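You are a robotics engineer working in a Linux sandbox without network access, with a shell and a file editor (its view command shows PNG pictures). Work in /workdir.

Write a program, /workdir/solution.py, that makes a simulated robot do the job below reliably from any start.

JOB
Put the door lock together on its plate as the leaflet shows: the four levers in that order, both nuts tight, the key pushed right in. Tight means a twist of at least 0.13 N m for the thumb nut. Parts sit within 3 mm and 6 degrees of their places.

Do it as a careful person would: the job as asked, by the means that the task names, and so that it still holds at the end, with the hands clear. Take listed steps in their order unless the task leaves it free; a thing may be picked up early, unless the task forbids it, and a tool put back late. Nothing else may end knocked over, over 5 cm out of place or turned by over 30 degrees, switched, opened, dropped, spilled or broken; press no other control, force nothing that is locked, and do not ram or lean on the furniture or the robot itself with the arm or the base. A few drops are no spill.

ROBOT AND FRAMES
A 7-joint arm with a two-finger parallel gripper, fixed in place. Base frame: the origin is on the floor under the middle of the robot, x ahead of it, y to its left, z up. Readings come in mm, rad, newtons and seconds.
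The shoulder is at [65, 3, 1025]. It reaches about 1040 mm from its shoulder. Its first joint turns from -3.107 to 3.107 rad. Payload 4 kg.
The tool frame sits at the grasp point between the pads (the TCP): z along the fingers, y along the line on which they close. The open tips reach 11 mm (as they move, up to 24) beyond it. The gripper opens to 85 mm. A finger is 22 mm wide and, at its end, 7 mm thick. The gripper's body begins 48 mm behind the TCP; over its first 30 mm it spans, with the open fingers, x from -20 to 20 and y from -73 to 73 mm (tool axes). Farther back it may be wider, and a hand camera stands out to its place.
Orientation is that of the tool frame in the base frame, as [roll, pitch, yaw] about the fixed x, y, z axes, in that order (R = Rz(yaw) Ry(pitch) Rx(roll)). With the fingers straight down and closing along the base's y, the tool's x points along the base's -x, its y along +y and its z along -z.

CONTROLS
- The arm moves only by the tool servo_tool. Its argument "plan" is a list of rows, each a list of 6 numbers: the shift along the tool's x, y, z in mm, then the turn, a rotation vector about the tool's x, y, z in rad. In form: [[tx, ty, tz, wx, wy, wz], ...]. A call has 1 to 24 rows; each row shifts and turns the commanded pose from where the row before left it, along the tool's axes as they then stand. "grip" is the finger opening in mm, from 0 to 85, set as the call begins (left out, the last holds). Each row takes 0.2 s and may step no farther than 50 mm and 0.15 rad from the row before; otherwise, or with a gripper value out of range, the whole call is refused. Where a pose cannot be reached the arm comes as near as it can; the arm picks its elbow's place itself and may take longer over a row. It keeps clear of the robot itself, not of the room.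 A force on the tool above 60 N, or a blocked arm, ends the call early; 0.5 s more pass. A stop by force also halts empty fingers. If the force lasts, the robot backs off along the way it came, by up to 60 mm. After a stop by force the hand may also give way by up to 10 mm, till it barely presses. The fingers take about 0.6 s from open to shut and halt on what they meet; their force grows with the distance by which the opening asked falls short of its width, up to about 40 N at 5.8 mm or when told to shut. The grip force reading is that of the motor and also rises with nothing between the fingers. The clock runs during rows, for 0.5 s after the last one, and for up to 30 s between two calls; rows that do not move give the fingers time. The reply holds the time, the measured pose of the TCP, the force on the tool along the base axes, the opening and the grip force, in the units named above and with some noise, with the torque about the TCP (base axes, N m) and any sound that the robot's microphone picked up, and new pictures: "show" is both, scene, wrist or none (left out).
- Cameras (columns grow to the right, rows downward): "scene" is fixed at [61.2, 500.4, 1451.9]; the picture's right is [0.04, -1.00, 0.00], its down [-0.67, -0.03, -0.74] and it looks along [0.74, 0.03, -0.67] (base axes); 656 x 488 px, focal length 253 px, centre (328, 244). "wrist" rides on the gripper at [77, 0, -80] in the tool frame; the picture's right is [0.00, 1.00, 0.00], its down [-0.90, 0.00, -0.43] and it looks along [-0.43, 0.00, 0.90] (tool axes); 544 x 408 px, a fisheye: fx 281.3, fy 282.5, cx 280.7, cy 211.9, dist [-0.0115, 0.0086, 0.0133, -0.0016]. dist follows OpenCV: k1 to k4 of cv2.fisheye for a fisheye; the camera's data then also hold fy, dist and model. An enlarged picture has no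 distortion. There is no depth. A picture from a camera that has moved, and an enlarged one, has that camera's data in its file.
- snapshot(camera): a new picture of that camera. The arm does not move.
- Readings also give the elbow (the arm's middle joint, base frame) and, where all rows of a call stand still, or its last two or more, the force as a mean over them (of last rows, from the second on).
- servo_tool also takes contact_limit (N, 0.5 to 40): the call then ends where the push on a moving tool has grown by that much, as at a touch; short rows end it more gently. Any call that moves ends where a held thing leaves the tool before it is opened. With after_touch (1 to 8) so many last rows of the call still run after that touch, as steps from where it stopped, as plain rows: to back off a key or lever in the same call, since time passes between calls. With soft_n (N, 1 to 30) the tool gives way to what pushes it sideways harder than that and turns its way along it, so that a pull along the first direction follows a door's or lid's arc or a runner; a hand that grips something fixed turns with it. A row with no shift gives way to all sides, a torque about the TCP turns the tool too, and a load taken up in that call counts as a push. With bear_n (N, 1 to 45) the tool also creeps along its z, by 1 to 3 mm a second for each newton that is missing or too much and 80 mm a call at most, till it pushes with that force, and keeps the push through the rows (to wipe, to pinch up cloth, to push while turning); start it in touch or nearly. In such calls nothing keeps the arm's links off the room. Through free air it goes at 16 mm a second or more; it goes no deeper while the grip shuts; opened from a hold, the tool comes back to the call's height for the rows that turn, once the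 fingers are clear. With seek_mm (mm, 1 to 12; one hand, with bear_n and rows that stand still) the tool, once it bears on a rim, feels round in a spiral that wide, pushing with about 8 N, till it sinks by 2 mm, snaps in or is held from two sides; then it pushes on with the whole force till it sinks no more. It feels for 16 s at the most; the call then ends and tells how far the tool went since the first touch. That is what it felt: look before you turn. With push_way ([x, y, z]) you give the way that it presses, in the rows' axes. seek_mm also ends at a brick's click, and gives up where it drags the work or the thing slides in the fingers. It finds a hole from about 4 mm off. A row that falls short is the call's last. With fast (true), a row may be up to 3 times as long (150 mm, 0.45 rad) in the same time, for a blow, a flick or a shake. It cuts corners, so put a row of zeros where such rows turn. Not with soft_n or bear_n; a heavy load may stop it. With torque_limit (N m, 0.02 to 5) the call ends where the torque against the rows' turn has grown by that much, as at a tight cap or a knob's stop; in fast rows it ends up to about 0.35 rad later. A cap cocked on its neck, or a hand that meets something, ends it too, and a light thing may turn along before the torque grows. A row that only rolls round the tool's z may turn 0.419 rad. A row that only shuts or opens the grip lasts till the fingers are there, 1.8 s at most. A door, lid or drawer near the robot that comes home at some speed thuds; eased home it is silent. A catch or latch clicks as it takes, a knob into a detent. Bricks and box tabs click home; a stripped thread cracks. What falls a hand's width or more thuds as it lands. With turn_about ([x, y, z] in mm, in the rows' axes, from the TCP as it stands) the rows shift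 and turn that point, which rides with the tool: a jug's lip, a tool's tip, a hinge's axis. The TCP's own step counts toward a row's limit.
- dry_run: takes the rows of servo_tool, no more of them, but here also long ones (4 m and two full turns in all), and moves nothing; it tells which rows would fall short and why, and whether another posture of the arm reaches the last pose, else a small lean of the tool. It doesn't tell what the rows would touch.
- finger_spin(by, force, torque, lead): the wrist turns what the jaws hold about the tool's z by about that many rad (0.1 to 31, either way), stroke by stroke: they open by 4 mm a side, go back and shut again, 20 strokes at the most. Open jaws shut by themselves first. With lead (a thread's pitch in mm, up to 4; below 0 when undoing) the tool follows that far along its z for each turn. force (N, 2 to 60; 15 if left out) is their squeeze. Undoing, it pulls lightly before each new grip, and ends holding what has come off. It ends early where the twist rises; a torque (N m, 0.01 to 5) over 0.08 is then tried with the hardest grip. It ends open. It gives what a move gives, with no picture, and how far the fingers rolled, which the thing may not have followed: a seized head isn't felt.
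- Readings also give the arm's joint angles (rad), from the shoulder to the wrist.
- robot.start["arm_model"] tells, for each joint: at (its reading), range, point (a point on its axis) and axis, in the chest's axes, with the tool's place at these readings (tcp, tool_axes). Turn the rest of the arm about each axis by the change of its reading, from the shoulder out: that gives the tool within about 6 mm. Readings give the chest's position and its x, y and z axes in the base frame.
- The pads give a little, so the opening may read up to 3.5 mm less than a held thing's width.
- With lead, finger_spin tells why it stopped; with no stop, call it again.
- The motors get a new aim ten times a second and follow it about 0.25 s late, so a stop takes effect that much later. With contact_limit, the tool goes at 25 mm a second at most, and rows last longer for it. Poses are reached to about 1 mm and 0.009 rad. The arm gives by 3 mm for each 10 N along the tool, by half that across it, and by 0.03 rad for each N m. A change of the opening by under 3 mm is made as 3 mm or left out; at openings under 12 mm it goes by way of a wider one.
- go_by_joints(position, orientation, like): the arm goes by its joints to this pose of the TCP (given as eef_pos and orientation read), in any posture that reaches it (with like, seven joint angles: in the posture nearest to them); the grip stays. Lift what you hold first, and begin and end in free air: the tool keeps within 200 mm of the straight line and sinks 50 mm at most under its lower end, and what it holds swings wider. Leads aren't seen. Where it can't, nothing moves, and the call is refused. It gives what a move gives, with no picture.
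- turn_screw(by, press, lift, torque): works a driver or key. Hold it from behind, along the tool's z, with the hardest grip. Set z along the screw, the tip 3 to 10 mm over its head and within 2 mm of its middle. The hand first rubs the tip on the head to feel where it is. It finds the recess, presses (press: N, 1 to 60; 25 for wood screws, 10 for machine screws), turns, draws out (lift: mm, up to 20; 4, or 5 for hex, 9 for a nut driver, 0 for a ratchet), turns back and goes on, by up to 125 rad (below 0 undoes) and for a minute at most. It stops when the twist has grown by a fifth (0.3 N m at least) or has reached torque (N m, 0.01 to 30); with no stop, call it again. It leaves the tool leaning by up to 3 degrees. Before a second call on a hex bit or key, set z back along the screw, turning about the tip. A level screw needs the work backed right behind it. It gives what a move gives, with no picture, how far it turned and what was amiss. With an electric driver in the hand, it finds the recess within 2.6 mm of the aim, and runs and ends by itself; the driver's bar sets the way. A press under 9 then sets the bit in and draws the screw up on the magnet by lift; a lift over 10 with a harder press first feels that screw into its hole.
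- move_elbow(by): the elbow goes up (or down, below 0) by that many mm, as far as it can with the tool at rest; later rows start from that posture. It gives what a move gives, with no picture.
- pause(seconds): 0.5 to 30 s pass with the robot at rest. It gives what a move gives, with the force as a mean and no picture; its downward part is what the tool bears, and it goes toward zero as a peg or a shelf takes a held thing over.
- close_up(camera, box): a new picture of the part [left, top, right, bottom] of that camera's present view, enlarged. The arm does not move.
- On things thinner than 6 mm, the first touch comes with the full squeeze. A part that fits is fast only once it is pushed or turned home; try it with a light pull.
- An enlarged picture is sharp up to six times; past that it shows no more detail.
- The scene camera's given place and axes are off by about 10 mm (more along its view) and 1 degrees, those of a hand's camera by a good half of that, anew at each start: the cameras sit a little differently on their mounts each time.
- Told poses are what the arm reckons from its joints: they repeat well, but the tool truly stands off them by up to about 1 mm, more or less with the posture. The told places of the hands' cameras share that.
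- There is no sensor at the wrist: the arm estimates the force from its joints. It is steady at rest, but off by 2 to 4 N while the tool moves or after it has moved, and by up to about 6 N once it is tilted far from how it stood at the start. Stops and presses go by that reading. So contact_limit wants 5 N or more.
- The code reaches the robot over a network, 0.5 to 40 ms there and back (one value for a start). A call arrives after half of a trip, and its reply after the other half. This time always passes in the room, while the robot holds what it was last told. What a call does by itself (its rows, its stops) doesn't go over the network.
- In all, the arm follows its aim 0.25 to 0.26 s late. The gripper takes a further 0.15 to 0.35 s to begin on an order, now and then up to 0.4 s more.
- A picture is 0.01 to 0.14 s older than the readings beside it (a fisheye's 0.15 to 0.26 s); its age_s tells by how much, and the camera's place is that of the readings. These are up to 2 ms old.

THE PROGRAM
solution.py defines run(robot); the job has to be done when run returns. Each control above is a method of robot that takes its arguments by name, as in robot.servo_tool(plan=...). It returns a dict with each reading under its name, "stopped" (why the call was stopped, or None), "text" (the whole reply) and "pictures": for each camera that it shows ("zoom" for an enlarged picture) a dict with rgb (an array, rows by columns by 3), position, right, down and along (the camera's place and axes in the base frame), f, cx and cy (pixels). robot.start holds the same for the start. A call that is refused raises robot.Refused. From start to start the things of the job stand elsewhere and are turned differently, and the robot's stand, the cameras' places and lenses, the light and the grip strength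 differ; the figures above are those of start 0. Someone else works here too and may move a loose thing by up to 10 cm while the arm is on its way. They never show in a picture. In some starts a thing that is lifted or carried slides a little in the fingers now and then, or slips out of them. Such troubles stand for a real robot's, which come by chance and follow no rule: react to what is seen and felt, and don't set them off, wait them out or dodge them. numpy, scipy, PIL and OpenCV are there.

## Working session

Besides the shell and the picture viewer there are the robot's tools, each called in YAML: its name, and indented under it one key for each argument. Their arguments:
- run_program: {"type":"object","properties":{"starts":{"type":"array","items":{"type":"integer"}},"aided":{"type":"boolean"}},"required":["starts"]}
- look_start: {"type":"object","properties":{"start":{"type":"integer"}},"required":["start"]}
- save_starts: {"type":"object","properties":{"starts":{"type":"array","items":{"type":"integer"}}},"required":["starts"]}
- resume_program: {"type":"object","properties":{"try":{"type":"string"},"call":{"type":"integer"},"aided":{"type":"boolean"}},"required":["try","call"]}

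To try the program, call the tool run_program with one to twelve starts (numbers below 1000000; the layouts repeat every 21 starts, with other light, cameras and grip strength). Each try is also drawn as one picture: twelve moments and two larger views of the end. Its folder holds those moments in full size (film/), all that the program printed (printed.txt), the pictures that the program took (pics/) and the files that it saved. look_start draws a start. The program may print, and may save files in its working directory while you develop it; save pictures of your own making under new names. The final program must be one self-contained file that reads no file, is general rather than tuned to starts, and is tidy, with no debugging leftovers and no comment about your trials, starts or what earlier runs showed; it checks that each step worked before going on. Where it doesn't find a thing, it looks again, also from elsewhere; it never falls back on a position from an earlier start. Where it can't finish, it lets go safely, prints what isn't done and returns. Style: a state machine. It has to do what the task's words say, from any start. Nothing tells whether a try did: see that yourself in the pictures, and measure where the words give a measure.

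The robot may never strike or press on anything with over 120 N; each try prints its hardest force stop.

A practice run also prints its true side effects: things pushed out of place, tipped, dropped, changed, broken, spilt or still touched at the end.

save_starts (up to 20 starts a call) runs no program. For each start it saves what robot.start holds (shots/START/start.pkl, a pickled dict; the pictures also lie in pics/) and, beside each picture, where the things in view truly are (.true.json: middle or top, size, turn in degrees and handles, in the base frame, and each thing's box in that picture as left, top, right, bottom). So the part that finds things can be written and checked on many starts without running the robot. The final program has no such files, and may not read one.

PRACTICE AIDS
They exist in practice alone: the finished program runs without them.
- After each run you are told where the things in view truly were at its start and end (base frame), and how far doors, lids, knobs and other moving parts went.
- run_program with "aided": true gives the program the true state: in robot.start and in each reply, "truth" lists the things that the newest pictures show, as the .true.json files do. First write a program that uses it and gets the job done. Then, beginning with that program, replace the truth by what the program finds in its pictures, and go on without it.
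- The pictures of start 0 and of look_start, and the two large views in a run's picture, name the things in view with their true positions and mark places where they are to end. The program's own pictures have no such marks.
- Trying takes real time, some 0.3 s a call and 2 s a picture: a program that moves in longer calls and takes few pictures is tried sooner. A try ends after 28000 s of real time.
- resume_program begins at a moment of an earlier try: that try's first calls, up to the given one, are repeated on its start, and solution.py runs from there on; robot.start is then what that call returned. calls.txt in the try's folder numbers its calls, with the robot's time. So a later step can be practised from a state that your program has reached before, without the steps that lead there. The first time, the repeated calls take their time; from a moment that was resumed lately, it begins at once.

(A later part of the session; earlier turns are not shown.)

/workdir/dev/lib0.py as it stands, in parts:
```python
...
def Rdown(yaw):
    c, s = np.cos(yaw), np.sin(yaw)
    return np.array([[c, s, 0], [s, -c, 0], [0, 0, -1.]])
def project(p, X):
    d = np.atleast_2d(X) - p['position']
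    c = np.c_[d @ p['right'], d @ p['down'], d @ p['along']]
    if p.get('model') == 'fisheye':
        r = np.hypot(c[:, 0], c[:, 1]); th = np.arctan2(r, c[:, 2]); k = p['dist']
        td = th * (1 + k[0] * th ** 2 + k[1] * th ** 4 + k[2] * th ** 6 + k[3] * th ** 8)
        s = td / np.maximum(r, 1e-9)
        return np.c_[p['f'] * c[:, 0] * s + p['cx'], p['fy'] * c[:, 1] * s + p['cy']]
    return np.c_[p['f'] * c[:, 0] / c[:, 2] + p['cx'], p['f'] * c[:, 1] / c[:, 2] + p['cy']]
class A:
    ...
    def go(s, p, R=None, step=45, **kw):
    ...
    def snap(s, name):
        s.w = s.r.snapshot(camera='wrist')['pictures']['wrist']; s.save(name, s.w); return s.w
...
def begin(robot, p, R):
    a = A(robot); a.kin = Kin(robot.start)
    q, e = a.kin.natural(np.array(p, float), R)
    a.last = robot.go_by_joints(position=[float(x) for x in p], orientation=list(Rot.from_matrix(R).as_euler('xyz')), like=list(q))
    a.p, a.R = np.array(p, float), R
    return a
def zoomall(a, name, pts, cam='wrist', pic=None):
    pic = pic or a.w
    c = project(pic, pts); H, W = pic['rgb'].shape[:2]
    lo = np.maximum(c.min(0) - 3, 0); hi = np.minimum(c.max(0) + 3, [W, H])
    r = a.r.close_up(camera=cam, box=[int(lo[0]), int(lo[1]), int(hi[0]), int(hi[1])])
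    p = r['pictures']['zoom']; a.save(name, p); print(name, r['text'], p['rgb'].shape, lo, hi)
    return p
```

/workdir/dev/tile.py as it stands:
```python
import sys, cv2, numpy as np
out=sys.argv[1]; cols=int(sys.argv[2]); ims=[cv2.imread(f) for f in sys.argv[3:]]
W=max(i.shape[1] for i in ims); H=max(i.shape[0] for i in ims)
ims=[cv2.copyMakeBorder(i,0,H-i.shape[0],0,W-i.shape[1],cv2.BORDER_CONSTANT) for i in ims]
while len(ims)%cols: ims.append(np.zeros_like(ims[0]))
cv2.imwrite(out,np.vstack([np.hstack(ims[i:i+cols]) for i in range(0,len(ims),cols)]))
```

```bash
cd /workdir; grep -v -E "^(torque|joint|elbow|chest|grip_force|orientation)" runs/008_start0/printed.txt | cut -c1-170 | sed -n '1,14p;50,110p'; cd runs/008_start0; python3 ../../dev/tile.py ../../dev/t1.png 3 hand*.png
```

```text
go [516. 408. 910.] err [ 0.7  0.1 -0.1] [-0.001  0.001  0.002] None [0.731, 0.833, 0.012, 1.023, -0.009, 1.288, 1.635] [1.2, 1.5, 1.8]
go [516. 408. 910.] err [ 0.  -0.1 -0.3] [ 0.001 -0.001  0.002] None [0.733, 0.827, 0.012, 1.033, -0.009, 1.279, 1.635] [0.3, 1.2, 1.3]
cal0 2.31 times; it has an f, cx and cy of its own (544, 544, 3) [201.29324756  65.16618478] [356.91617948 278.27573053]
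go [516. 408. 850.] err [-0.1 -0.5  0.2] [-0.    -0.003 -0.   ] None [0.74, 0.885, 0.028, 1.119, -0.023, 1.138, 1.644] [-1.8, 0.9, 2.3]
go [516. 408. 850.] err [-0.3 -0.4  0.2] [ 0.001 -0.001  0.002] None [0.74, 0.883, 0.026, 1.119, -0.023, 1.138, 1.644] [-1.8, 1.0, 1.6]
cal1 1.80 times; it has an f, cx and cy of its own (544, 544, 3) [174.62612873  60.14907443] [385.46106717 323.37328741]
go [558.5 365.5 868.1] err [ 0.4 -0.1 -0. ] [ 0.001  0.002 -0.   ] None [0.459, 0.944, -0.11, 0.974, -0.173, 1.299, 1.881] [0.5, 0.3, -0.8]
go [558.5 365.5 868.1] err [ 0.1 -0.5  0.4] [ 0.001  0.002 -0.   ] None [0.459, 0.942, -0.11, 0.976, -0.173, 1.297, 1.881] [0.4, 1.3, -0.7]
cal2 1.79 times; it has an f, cx and cy of its own (544, 544, 3) [199.30967103  23.28102103] [359.59517136 282.02402977]
go [516. 408. 910.] err [-0.1 -0.4  0.9] [-0.002 -0.002  0.002] None [0.649, 0.84, -0.183, 1.023, 0.143, 1.29, 2.332] [1.1, 1.3, -0.5]
go [516. 408. 910.] err [0.2 0.2 0. ] [-0.002 -0.002 -0.001] None [0.649, 0.841, -0.183, 1.023, 0.143, 1.288, 2.33] [0.0, 3.5, 0.2]
cal3 1.76 times; it has an f, cx and cy of its own (544, 544, 3) [160.13676098  46.09032859] [410.46047505 287.98526849]
go [545.2 418.6 875.9] err [-0.3 -0.1  0.2] [ 0.001 -0.001  0.003] None [0.649, 1.285, -0.25, 0.202, 0.147, 1.904, 2.775] [-0.1, 2.0, -2.2]
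go [545.2 418.6 875.9] err [-0.2 -0.3 -0. ] [ 0.001 -0.001  0.001] None [0.649, 1.285, -0.25, 0.201, 0.147, 1.906, 2.773] [-0.1, 1.7, -2.4]
hand90_85 2.18 times; it has an f, cx and cy of its own (488, 656, 3) [215.01314741 149.71322787] [513.49637124 373.0111362 ]
go [ 290.  480. 1130.] err [ 0.1 -0.1  0.3] [ 0.002 -0.002  0.001] None [0.73, 0.759, -1.199, 0.805, 0.747, 1.897, 0.054] [0.2, 2.8, -0.3]
hand90_30 2.18 times; it has an f, cx and cy of its own (488, 656, 3) [215.01314741 149.71322787] [513.49637124 373.0111362 ]
go [ 290.  480. 1130.] err [ 0.2 -0.3  0.2] [-0.    -0.003 -0.   ] None [0.721, 0.791, -1.293, 0.801, 0.819, 1.929, 0.808] [1.1, 3.3, -1.2]
hand135_30 2.18 times; it has an f, cx and cy of its own (488, 656, 3) [215.01314741 149.71322787] [513.49637124 373.0111362 ]
go [ 290.  480. 1130.] err [-0.3  0.1 -0.1] [ 0.002 -0.002  0.001] None [0.719, 0.787, -1.288, 0.805, 0.813, 1.922, 1.593] [1.0, 2.5, 0.4]
hand180_30 2.18 times; it has an f, cx and cy of its own (488, 656, 3) [215.01314741 149.71322787] [513.49637124 373.0111362 ]
go [ 480  260 1000] err [ 0.  -0.7  0.6] [ 0.003  0.004 -0.002] None [-0.059, 0.778, -1.237, 1.358, 0.723, 1.494, 1.23] [-0.6, 0.4, -0.2]
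go [495 225 790] err [0.  0.6 0.7] [-0.  0. -0.] None [-0.087, 1.023, -1.026, 1.662, 0.99, 1.061, 1.096] [-2.0, 1.1, 1.4]
go [495. 225. 790.] err [-0.2  0.3  0.7] [ 0.001 -0.001 -0.   ] None [-0.089, 1.021, -1.026, 1.663, 0.99, 1.059, 1.094] [-2.5, 1.0, 0.9]
go [495. 225. 790.] err [-0.2  0.3  0.7] [ 0.001 -0.001 -0.   ] None [-0.089, 1.021, -1.026, 1.662, 0.99, 1.059, 1.094] [-2.6, 1.0, 0.8]
go [496. 225. 790.] err [-0.4  0.3  0.8] [-0.  0. -0.] None [-0.087, 1.023, -1.026, 1.658, 0.99, 1.061, 1.096] [-3.0, 1.3, 1.0]
go [497. 225. 790.] err [-0.3  0.6  0.8] [-0.  0. -0.] None [-0.087, 1.025, -1.025, 1.656, 0.99, 1.063, 1.1] [-2.5, 1.1, 1.5]
go [497.3 225.  790. ] err [0.4 0.7 0.5] [-0.  0. -0.] None [-0.087, 1.025, -1.025, 1.653, 0.988, 1.065, 1.101] [-2.9, 1.0, 1.5]
go [497.6 225.  790. ] err [0.1 0.7 0.5] [-0.  0. -0.] None [-0.087, 1.025, -1.025, 1.653, 0.988, 1.065, 1.101] [-2.9, 1.0, 1.6]
go [497.6 225.5 790. ] err [0.1 0.2 0.6] [ 0.001 -0.001 -0.   ] None [-0.087, 1.025, -1.025, 1.653, 0.988, 1.065, 1.101] [-2.9, 0.9, 1.5]
go [497.6 223.5 790. ] err [0.1 0.3 0.7] [ 0.001 -0.001 -0.   ] None [-0.093, 1.025, -1.025, 1.656, 0.99, 1.063, 1.103] [-2.4, 2.2, 2.2]
go [497.6 223.5 785. ] err [0.2 0.1 0. ] [-0.  0. -0.] None [-0.089, 1.031, -1.018, 1.658, 0.997, 1.054, 1.1] [-0.5, 0.9, -0.2]
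go [497.6 223.5 780. ] err [0.4 0.1 0.1] [-0.  0. -0.] None [-0.086, 1.038, -1.009, 1.66, 1.004, 1.044, 1.094] [0.2, -0.4, 0.2]
go [497.6 223.5 790. ] err [-0.1 -0.1  0.6] [ 0.001 -0.001 -0.002] None [-0.098, 1.03, -1.035, 1.658, 0.998, 1.068, 1.096] [-0.2, 1.4, -0.1]
go [507.6 223.5 790. ] err [0.2 0.3 0.5] [ 0.001  0.002 -0.   ] None [-0.094, 1.042, -1.033, 1.621, 0.993, 1.084, 1.126] [-1.4, 1.1, 0.1]
go [507.6 223.5 790. ] err [0.1 0.1 0.5] [-0.  0. -0.] None [-0.094, 1.04, -1.033, 1.621, 0.995, 1.084, 1.124] [-1.4, 0.9, -0.2]
go [497.6 223.5 790. ] err [ 0.1 -0.2  0.5] [ 0.001 -0.001 -0.   ] None [-0.094, 1.028, -1.031, 1.656, 0.997, 1.066, 1.1] [-1.1, 0.7, 0.3]
go [497.6 223.5 790. ] err [0.1 0.1 0.4] [-0.  0. -0.] None [-0.094, 1.028, -1.031, 1.655, 0.995, 1.068, 1.1] [-1.0, 0.9, 0.4]
go [500 270 790] err [0.3 0.4 0.2] [ 0.001  0.001 -0.003] None [0.154, 0.909, -0.693, 1.566, 0.682, 0.922, -0.3] [-2.4, 1.9, -0.2]
[500.2, 270.4, 790.2] [-2.3, 2.2, 0.1] 84.8
85 time: 78.1
eef_pos: [500.0, 270.4, 750.8]
contact_force: [0.0, 3.4, 0.7]
grip_width: 85.2
stopped in row 22: the force on the tool changed by as much as was asked; the commanded pose now lies on the row's line, as far along as the tool got
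[500.1, 270.4, 750.8] [0.0, 3.3, 0.1]
[500.1, 270.4, 750.8] [0.1, 3.3, 0.1]
[500.2, 270.6, 751.9] [0.4, 3.5, -0.7]
[500.2, 270.6, 751.9] [0.6, 3.5, -0.7]
[500.1, 270.4, 753.0] [0.6, 3.8, -0.2]
go [500.1 270.4 773. ] err [ 0.4  0.1 -0.4] [0.002 0.    0.001] None [0.168, 0.932, -0.663, 1.576, 0.695, 0.88, -0.305] [0.4, 2.3, -0.6]
go [500 270 790] err [ 0.   0.2 -0.5] [0.002 0.    0.001] None [0.161, 0.904, -0.679, 1.569, 0.674, 0.911, -0.29] [-2.6, 1.1, -0.4]
[500.0, 270.2, 789.4] [-2.6, 1.1, -0.5] 60.0
60 time: 89.4
eef_pos: [500.0, 270.3, 758.8]
contact_force: [-0.2, 1.9, 2.2]
grip_width: 60.0
stopped in row 17: the force on the tool changed by as much as was asked; the commanded pose now lies on the row's line, as far along as the tool got
[500.1, 270.4, 758.8] [0.0, 2.0, 1.7]
[500.1, 270.4, 758.8] [-0.1, 2.0, 1.7]
[500.3, 270.5, 759.9] [-0.3, 2.5, 1.2]
[500.3, 270.5, 759.8] [-0.3, 2.6, 1.3]
[500.1, 270.6, 760.9] [-0.9, 2.9, 1.6]
go [500.1 270.6 780.9] err [ 0.1 -0.4 -0.2] [ 0.002 -0.002  0.001] None [0.169, 0.915, -0.66, 1.574, 0.675, 0.888, -0.293] [-1.6, 2.5, 0.7]
go [500 270 790] err [-0.1 -0.3 -0.7] [ 0.003 -0.001  0.001] None [0.164, 0.901, -0.668, 1.573, 0.663, 0.904, -0.284] [-0.2, 1.3, -0.3]
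[499.8, 269.7, 789.2] [0.0, 1.3, -0.5] 34.9
35 time: 100.5
eef_pos: [499.5, 269.5, 762.9]
contact_force: [0.4, 1.4, 0.4]
grip_width: 34.9
stopped in row 16: the force on the tool changed by as much as was asked; the commanded pose now lies on the row's line, as far along as the tool got
[499.7, 269.5, 763.0] [0.7, 1.3, -0.4]
[499.7, 269.5, 763.0] [0.7, 1.1, -0.3]
[499.8, 269.4, 764.1] [0.8, 1.5, -1.2]
[499.8, 269.4, 764.0] [0.8, 1.6, -1.1]
```

View /workdir/dev/t1.png

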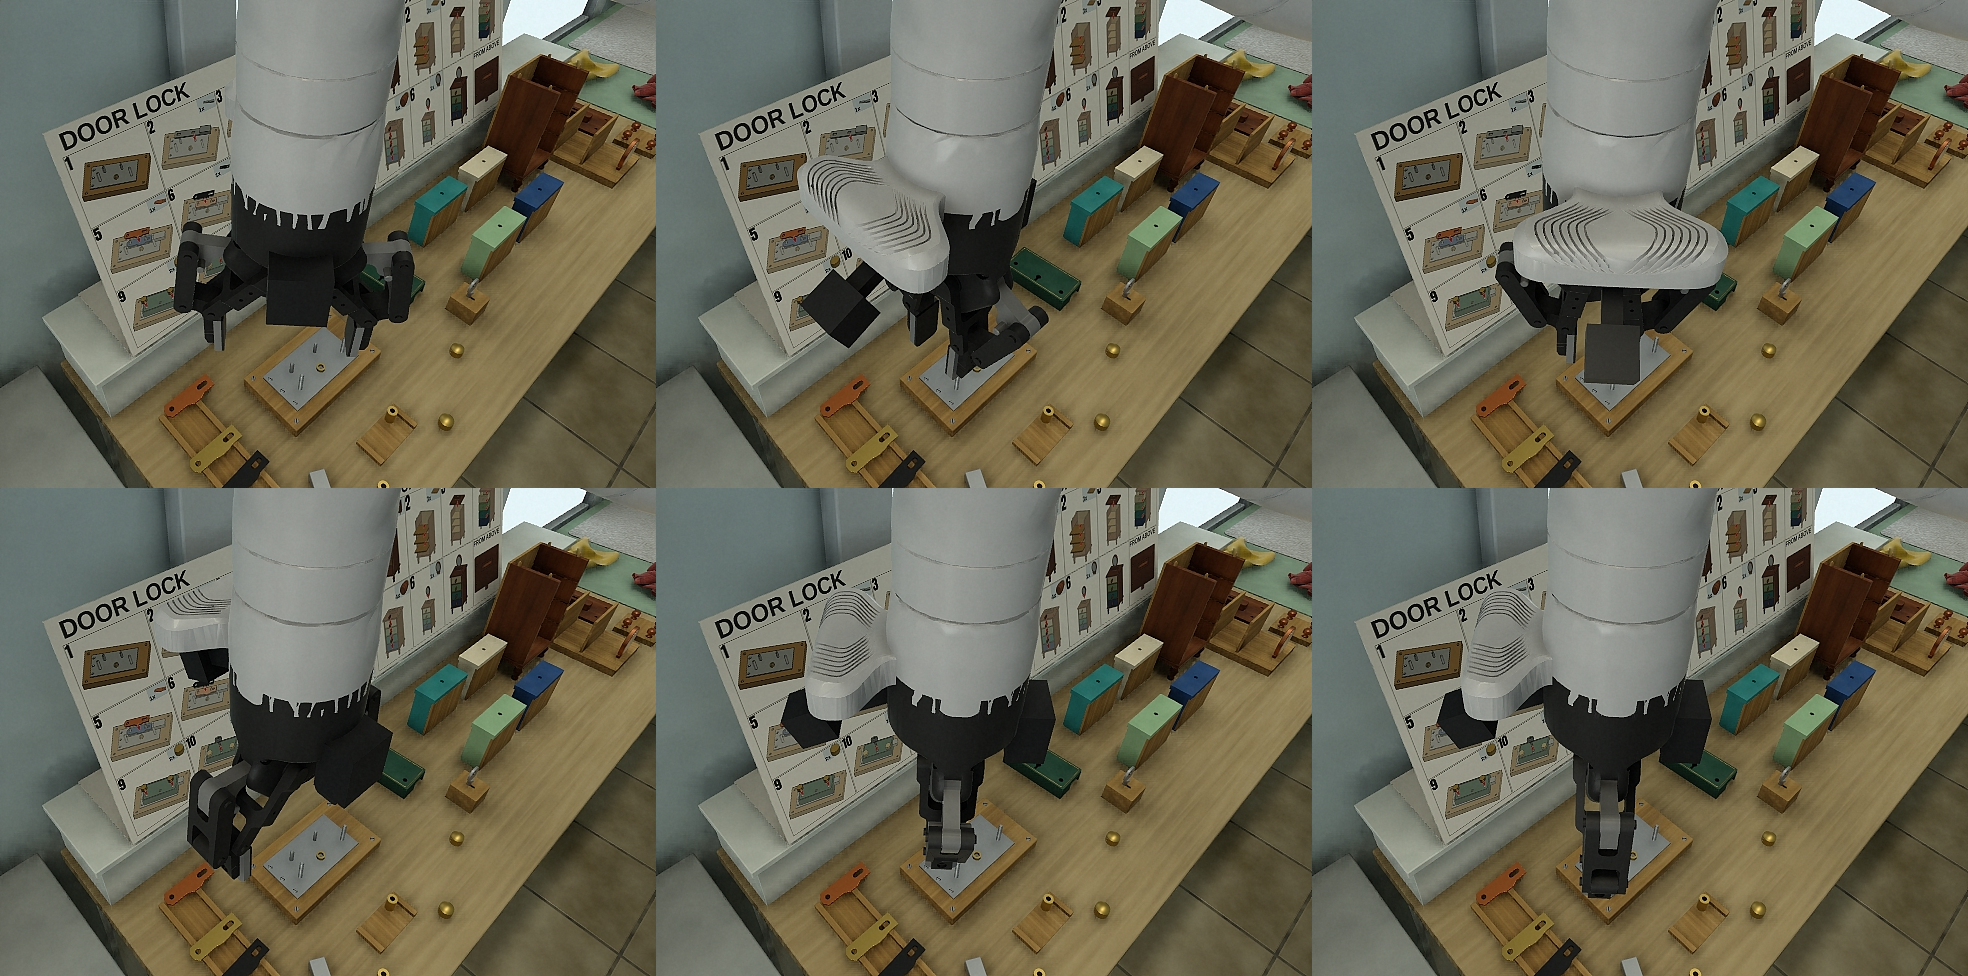

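```bash
cd /workdir; cat > dev/hand.py <<'E'
exec(open('/workdir/dev/lib0.py').read())
outs=[]
def boxedges(c,h,R=np.eye(3)):
    import itertools
    P=np.array(list(itertools.product((-1,1),repeat=3)))
    return [(c+R@(P[i]*h),c+R@(P[j]*h)) for i in range(8) for j in range(i) if np.abs(P[i]-P[j]).sum()==2]
for name,ax in (('hand90_85',0),('hand180_30',1),('hand0_85',1)):
    p,r=pickle.load(open(f'runs/008_start0/{name}.pkl','rb'))
    R=Rot.from_euler('xyz',r['orientation']).as_matrix(); t=np.array(r['eef_pos'])
    s=2.5
    a,b=np.meshgrid(np.arange(-130,130,1/s),np.arange(-260,60,1/s))
    X=np.zeros(a.shape+(3,)); X[...,ax]=a; X[...,2]=b
    uv=project(p,X.reshape(-1,3)@R.T+t).reshape(a.shape+(2,)).astype(np.float32)
    im=cv2.remap(p['rgb'][:,:,::-1].copy(),uv[...,0],uv[...,1],cv2.INTER_CUBIC)
    im=(255*(im/255.)**0.55).astype(np.uint8)
    for g in range(-120,130,20):
        cv2.line(im,(int((g+130)*s),0),(int((g+130)*s),2000),(0,0,255) if g==0 else (255,255,0),1); cv2.putText(im,str(g),(int((g+130)*s)+2,12),0,0.35,(0,0,255),1)
    for g in range(-240,60,20):
        cv2.line(im,(0,int((g+260)*s)),(2000,int((g+260)*s)),(0,0,255) if g==0 else (255,255,0),1); cv2.putText(im,str(g),(2,int((g+260)*s)-2),0,0.35,(0,0,255),1)
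    outs.append(im)
    print(name, R.T@(p['position']-t))
cv2.imwrite('dev/t1.png',np.hstack(outs))
E
python3 dev/hand.py
```

```text
hand90_85 [  21.65522347 -228.42021671 -322.04270818]
hand180_30 [ 227.84347246   20.94895287 -322.42337606]
hand0_85 [-227.57541599  -21.09960591 -321.91044821]
```

View /workdir/dev/t1.png

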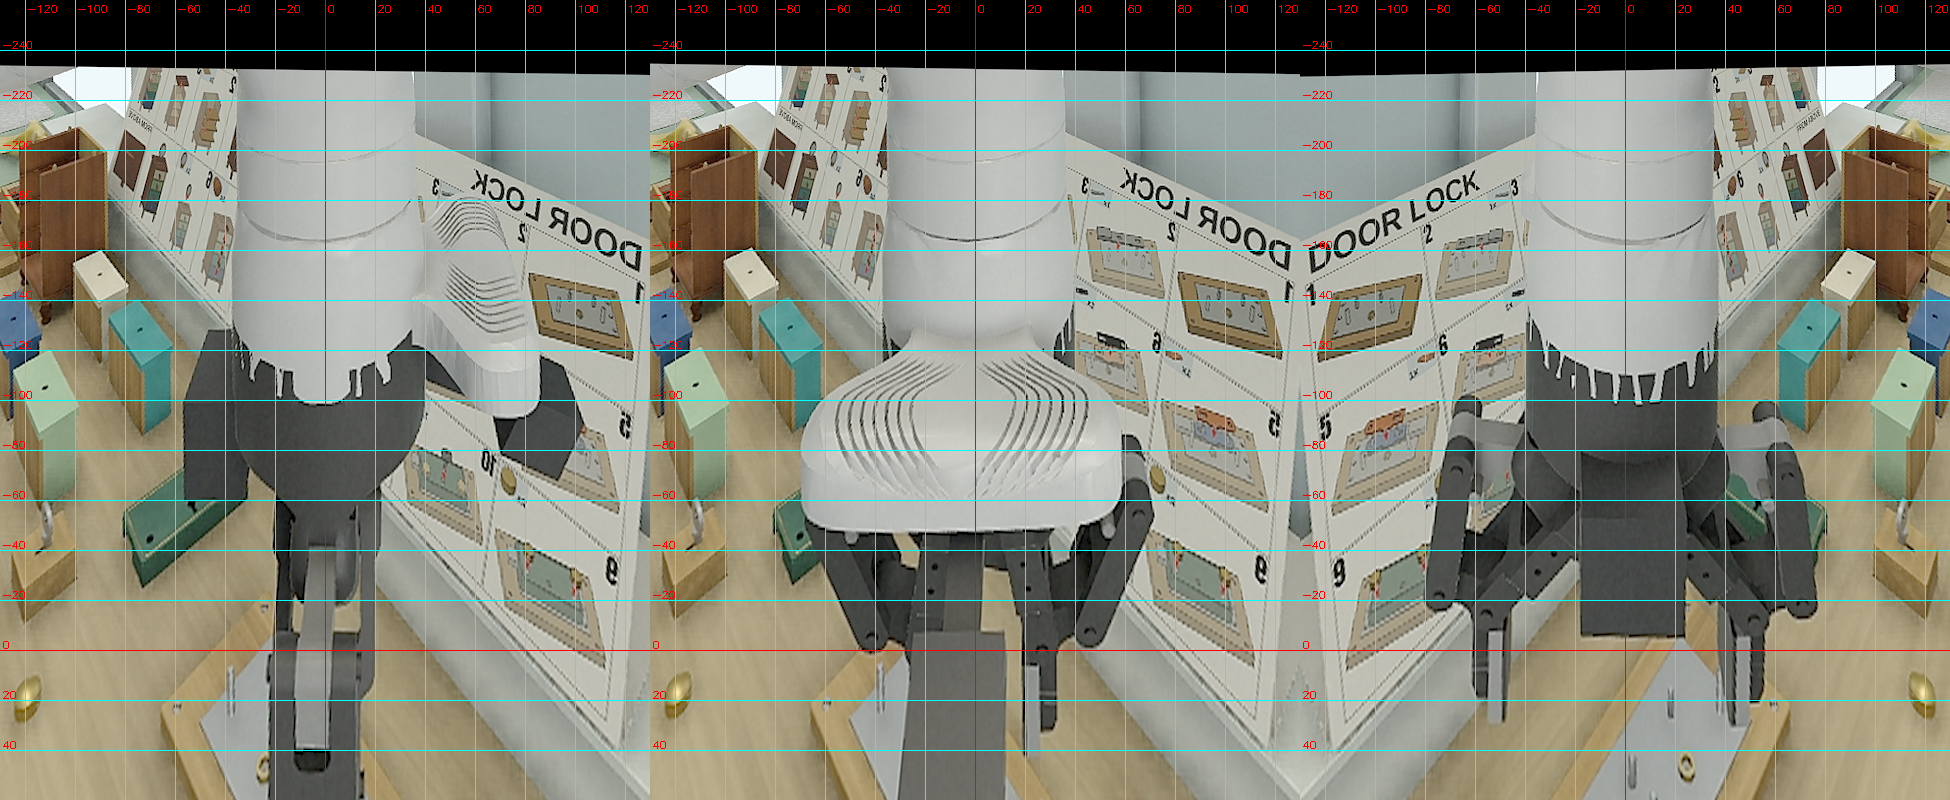

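```bash
cd /workdir; cat dev/lib0.py - > solution.py <<'E'
def run(robot):
    a = begin(robot, [400, 0, 1100.], Rdown(np.radians(39.6 - 90)))
    a.go([331, -267, 1215])
    for yaw, g in [(-90, 85), (0, 85), (0, 58), (0, 30), (0, 14), (90, 30)]:
        a.go(a.p, Rdown(np.radians(yaw + 39.6)), grip=g)
        robot.servo_tool(plan=[[0] * 6] * 4)
        s = robot.snapshot(camera='scene')['pictures']['scene']
        zoomall(a, f'hand{yaw}_{g}', np.array([a.p + [i * 70, j * 70, k] for i in (-1, 1) for j in (-1, 1) for k in (-20, 190)]), 'scene', s)
        a.snap(f'w{yaw}_{g}')
E
```

```text
(no output)
```

run_program:
  starts: [1]
  aided: true

```text
start 1: the program ran to its end; ended at 32 s after 32 calls; force stops 0; side effects: none; picture: runs/009_start1/film.png
truly, at the start (base frame, mm): lock bolt middle [284.0, 483.0, 746.0], turned 137.0 degrees; brass lever middle [363.0, 607.0, 749.0], turned -39.0 degrees; blued lever middle [291.0, 532.0, 749.0], turned -45.0 degrees; copper lever middle [461.0, 636.0, 747.0], turned -70.0 degrees; black lever middle [328.0, 571.0, 749.0], turned -37.0 degrees; spacer sleeve middle [643.0, 138.0, 751.0], turned -48.0 degrees; spacer sleeve middle [526.0, 331.0, 751.0], turned -134.0 degrees; lock cover middle [648.0, 353.0, 752.0], turned -19.0 degrees; door key middle [628.0, 239.0, 775.0], turned -45.0 degrees; thumb nut middle [482.0, 348.0, 748.0], turned -18.0 degrees; thumb nut middle [578.0, 278.0, 748.0], turned -97.0 degrees; leaflet middle [638.0, 623.0, 995.0], turned -45.0 degrees; green drawer middle [733.0, 179.0, 784.0], turned -45.0 degrees; teal drawer middle [811.0, 257.0, 784.0], turned -45.0 degrees
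truly, at the end (base frame, mm): lock bolt middle [284.0, 483.0, 746.0], turned 137.0 degrees; brass lever middle [363.0, 607.0, 749.0], turned -39.0 degrees; blued lever middle [291.0, 532.0, 749.0], turned -45.0 degrees; copper lever middle [461.0, 636.0, 747.0], turned -70.0 degrees; black lever middle [328.0, 571.0, 749.0], turned -37.0 degrees; spacer sleeve middle [643.0, 138.0, 751.0], turned -48.0 degrees; spacer sleeve middle [526.0, 331.0, 751.0], turned -134.0 degrees; lock cover middle [648.0, 353.0, 752.0], turned -19.0 degrees; door key middle [628.0, 239.0, 775.0], turned -45.0 degrees; thumb nut middle [482.0, 348.0, 748.0], turned -18.0 degrees; thumb nut middle [578.0, 278.0, 748.0], turned -97.0 degrees
go [ 331 -267 1215] err [ 0.   1.  -0.3] [-0.003 -0.    -0.   ] None [-0.501, 0.183, 0.374, 1.121, -0.068, 1.848, -0.03] [1.9, -1.4, -1.5]
go [ 331. -267. 1215.] err [-0.1 -0.5 -0.2] [-0.003 -0.    -0.   ] None [-0.504, 0.185, 0.375, 1.117, -0.07, 1.85, -0.026] [1.5, -0.8, -2.7]
hand-90_85 2.21 times; it has an f, cx and cy of its own (488, 656, 3) [250.32935956 126.98170599] [401.21219457 347.18292279]
go [ 331. -267. 1215.] err [-0.1  0.5  0. ] [-0.003 -0.002  0.002] None [-0.641, 0.18, 0.187, 1.115, -0.035, 1.845, 1.508] [0.9, 0.7, -2.4]
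hand0_85 2.21 times; it has an f, cx and cy of its own (488, 656, 3) [250.32935956 126.98170599] [401.21219457 347.18292279]
go [ 331. -267. 1215.] err [ 0.2  0.6 -0.2] [-0.001 -0.001 -0.002] None [-0.641, 0.182, 0.188, 1.115, -0.035, 1.847, 1.504] [0.9, 0.7, -2.4]
hand0_58 2.21 times; it has an f, cx and cy of its own (488, 656, 3) [250.32935956 126.98170599] [401.21219457 347.18292279]
go [ 331. -267. 1215.] err [ 0.2  0.6 -0.2] [-0.001 -0.001 -0.002] None [-0.641, 0.182, 0.188, 1.115, -0.035, 1.847, 1.504] [0.9, 0.6, -2.4]
hand0_30 2.21 times; it has an f, cx and cy of its own (488, 656, 3) [250.32935956 126.98170599] [401.21219457 347.18292279]
go [ 331. -267. 1215.] err [ 0.1  0.6 -0.3] [-0.001 -0.001 -0.002] None [-0.641, 0.182, 0.188, 1.115, -0.035, 1.847, 1.504] [0.9, 0.6, -2.4]
hand0_14 2.21 times; it has an f, cx and cy of its own (488, 656, 3) [250.32935956 126.98170599] [401.21219457 347.18292279]
go [ 331. -267. 1215.] err [ 0.2  0.  -0.1] [-0.     0.     0.002] None [-0.777, 0.187, 0.007, 1.105, 0.0, 1.85, 3.046] [1.2, -0.7, -3.3]
hand90_30 2.21 times; it has an f, cx and cy of its own (488, 656, 3) [250.32935956 126.98170599] [401.21219457 347.18292279]
```

```bash
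cd /workdir; sed -i "s/for name,ax in .*/for name,ax in (('hand-90_85',0),('hand0_85',1),('hand0_58',1),('hand0_30',1),('hand0_14',1),('hand90_30',0)):/; s#runs/008_start0#runs/009_start1#; s/np.hstack(outs)/np.vstack([np.hstack(outs[:3]),np.hstack(outs[3:])])/; s/np.arange(-260,60,1\/s)/np.arange(-260,40,1\/s)/" dev/hand.py; python3 dev/hand.py
```

```text
hand-90_85 [  0.36173369 349.5689012  -80.54279895]
hand0_85 [-350.07862042    0.48945908  -80.89876363]
hand0_58 [-350.37016574    1.61474527  -81.09753113]
hand0_30 [-350.37016574    1.61474527  -81.09753113]
hand0_14 [-350.29297753    1.67848101  -81.19742974]
hand90_30 [   0.44878915 -350.02287814  -80.85742615]
```

View /workdir/dev/t1.png

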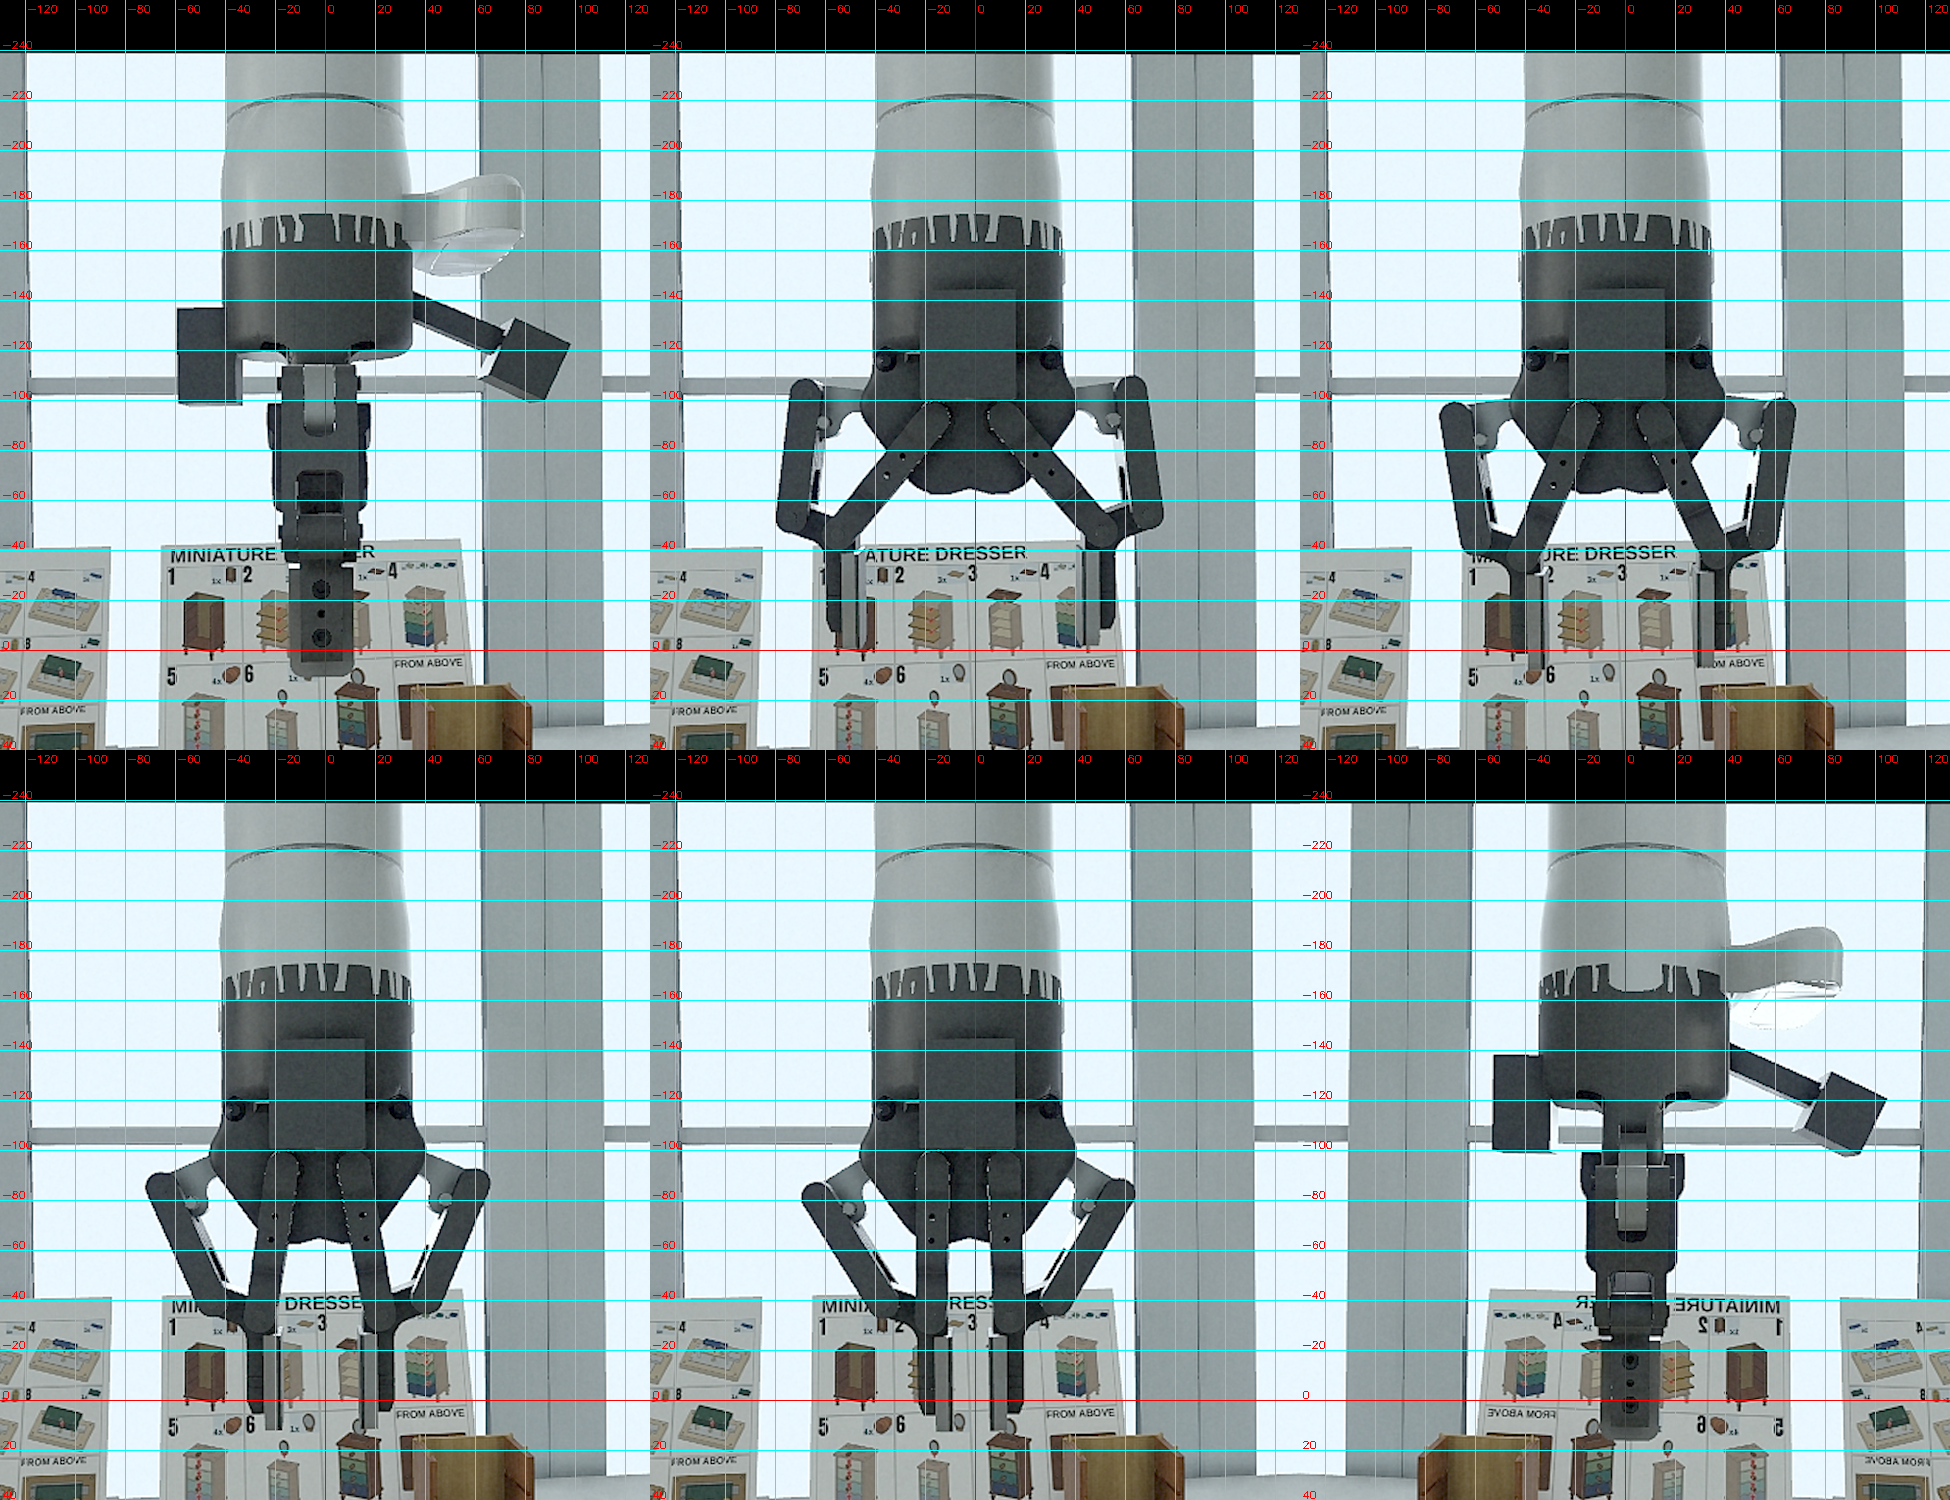

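```bash
cd /workdir; cat > dev/rect.py <<'E'
exec(open('/workdir/dev/lib0.py').read())
def rect(p,c,ex,ey,W,H,s,grid=10):
    a,b=np.meshgrid(np.arange(-W/2,W/2,1/s),np.arange(H/2,-H/2,-1/s))
    X=c+a[...,None]*ex+b[...,None]*ey
    uv=project(p,X.reshape(-1,3)).reshape(a.shape+(2,)).astype(np.float32)
    im=cv2.remap(p['rgb'][:,:,::-1].copy(),uv[...,0],uv[...,1],cv2.INTER_CUBIC)
    if grid:
        o=im.copy()
        for g in range(-int(W/2//grid*grid),int(W/2)+1,grid):
            cv2.line(o,(int((g+W/2)*s),0),(int((g+W/2)*s),4000),(0,0,255) if g==0 else (255,255,0),1); cv2.putText(im,str(g),(int((g+W/2)*s)+2,12),0,0.4,(0,0,255),1)
        for g in range(-int(H/2//grid*grid),int(H/2)+1,grid):
            cv2.line(o,(0,int((H/2-g)*s)),(4000,int((H/2-g)*s)),(0,0,255) if g==0 else (255,255,0),1); cv2.putText(im,str(g),(2,int((H/2-g)*s)-2),0,0.4,(0,0,255),1)
        im=cv2.addWeighted(im,0.7,o,0.3,0)
    return im
E
python3 - <<'E'
exec(open('/workdir/dev/rect.py').read())
o=[]
for n in (0,1,7,10):
    p,r=pickle.load(open(f'/workdir/runs/008_start0/cal{n}.pkl','rb'))
    o.append(rect(p,np.array([516,408,758.]),u,v,210,130,4.5))
cv2.imwrite('/workdir/dev/t1.png',np.vstack([np.hstack(o[:2]),np.hstack(o[2:])]))
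E
```

```text
(no output)
```

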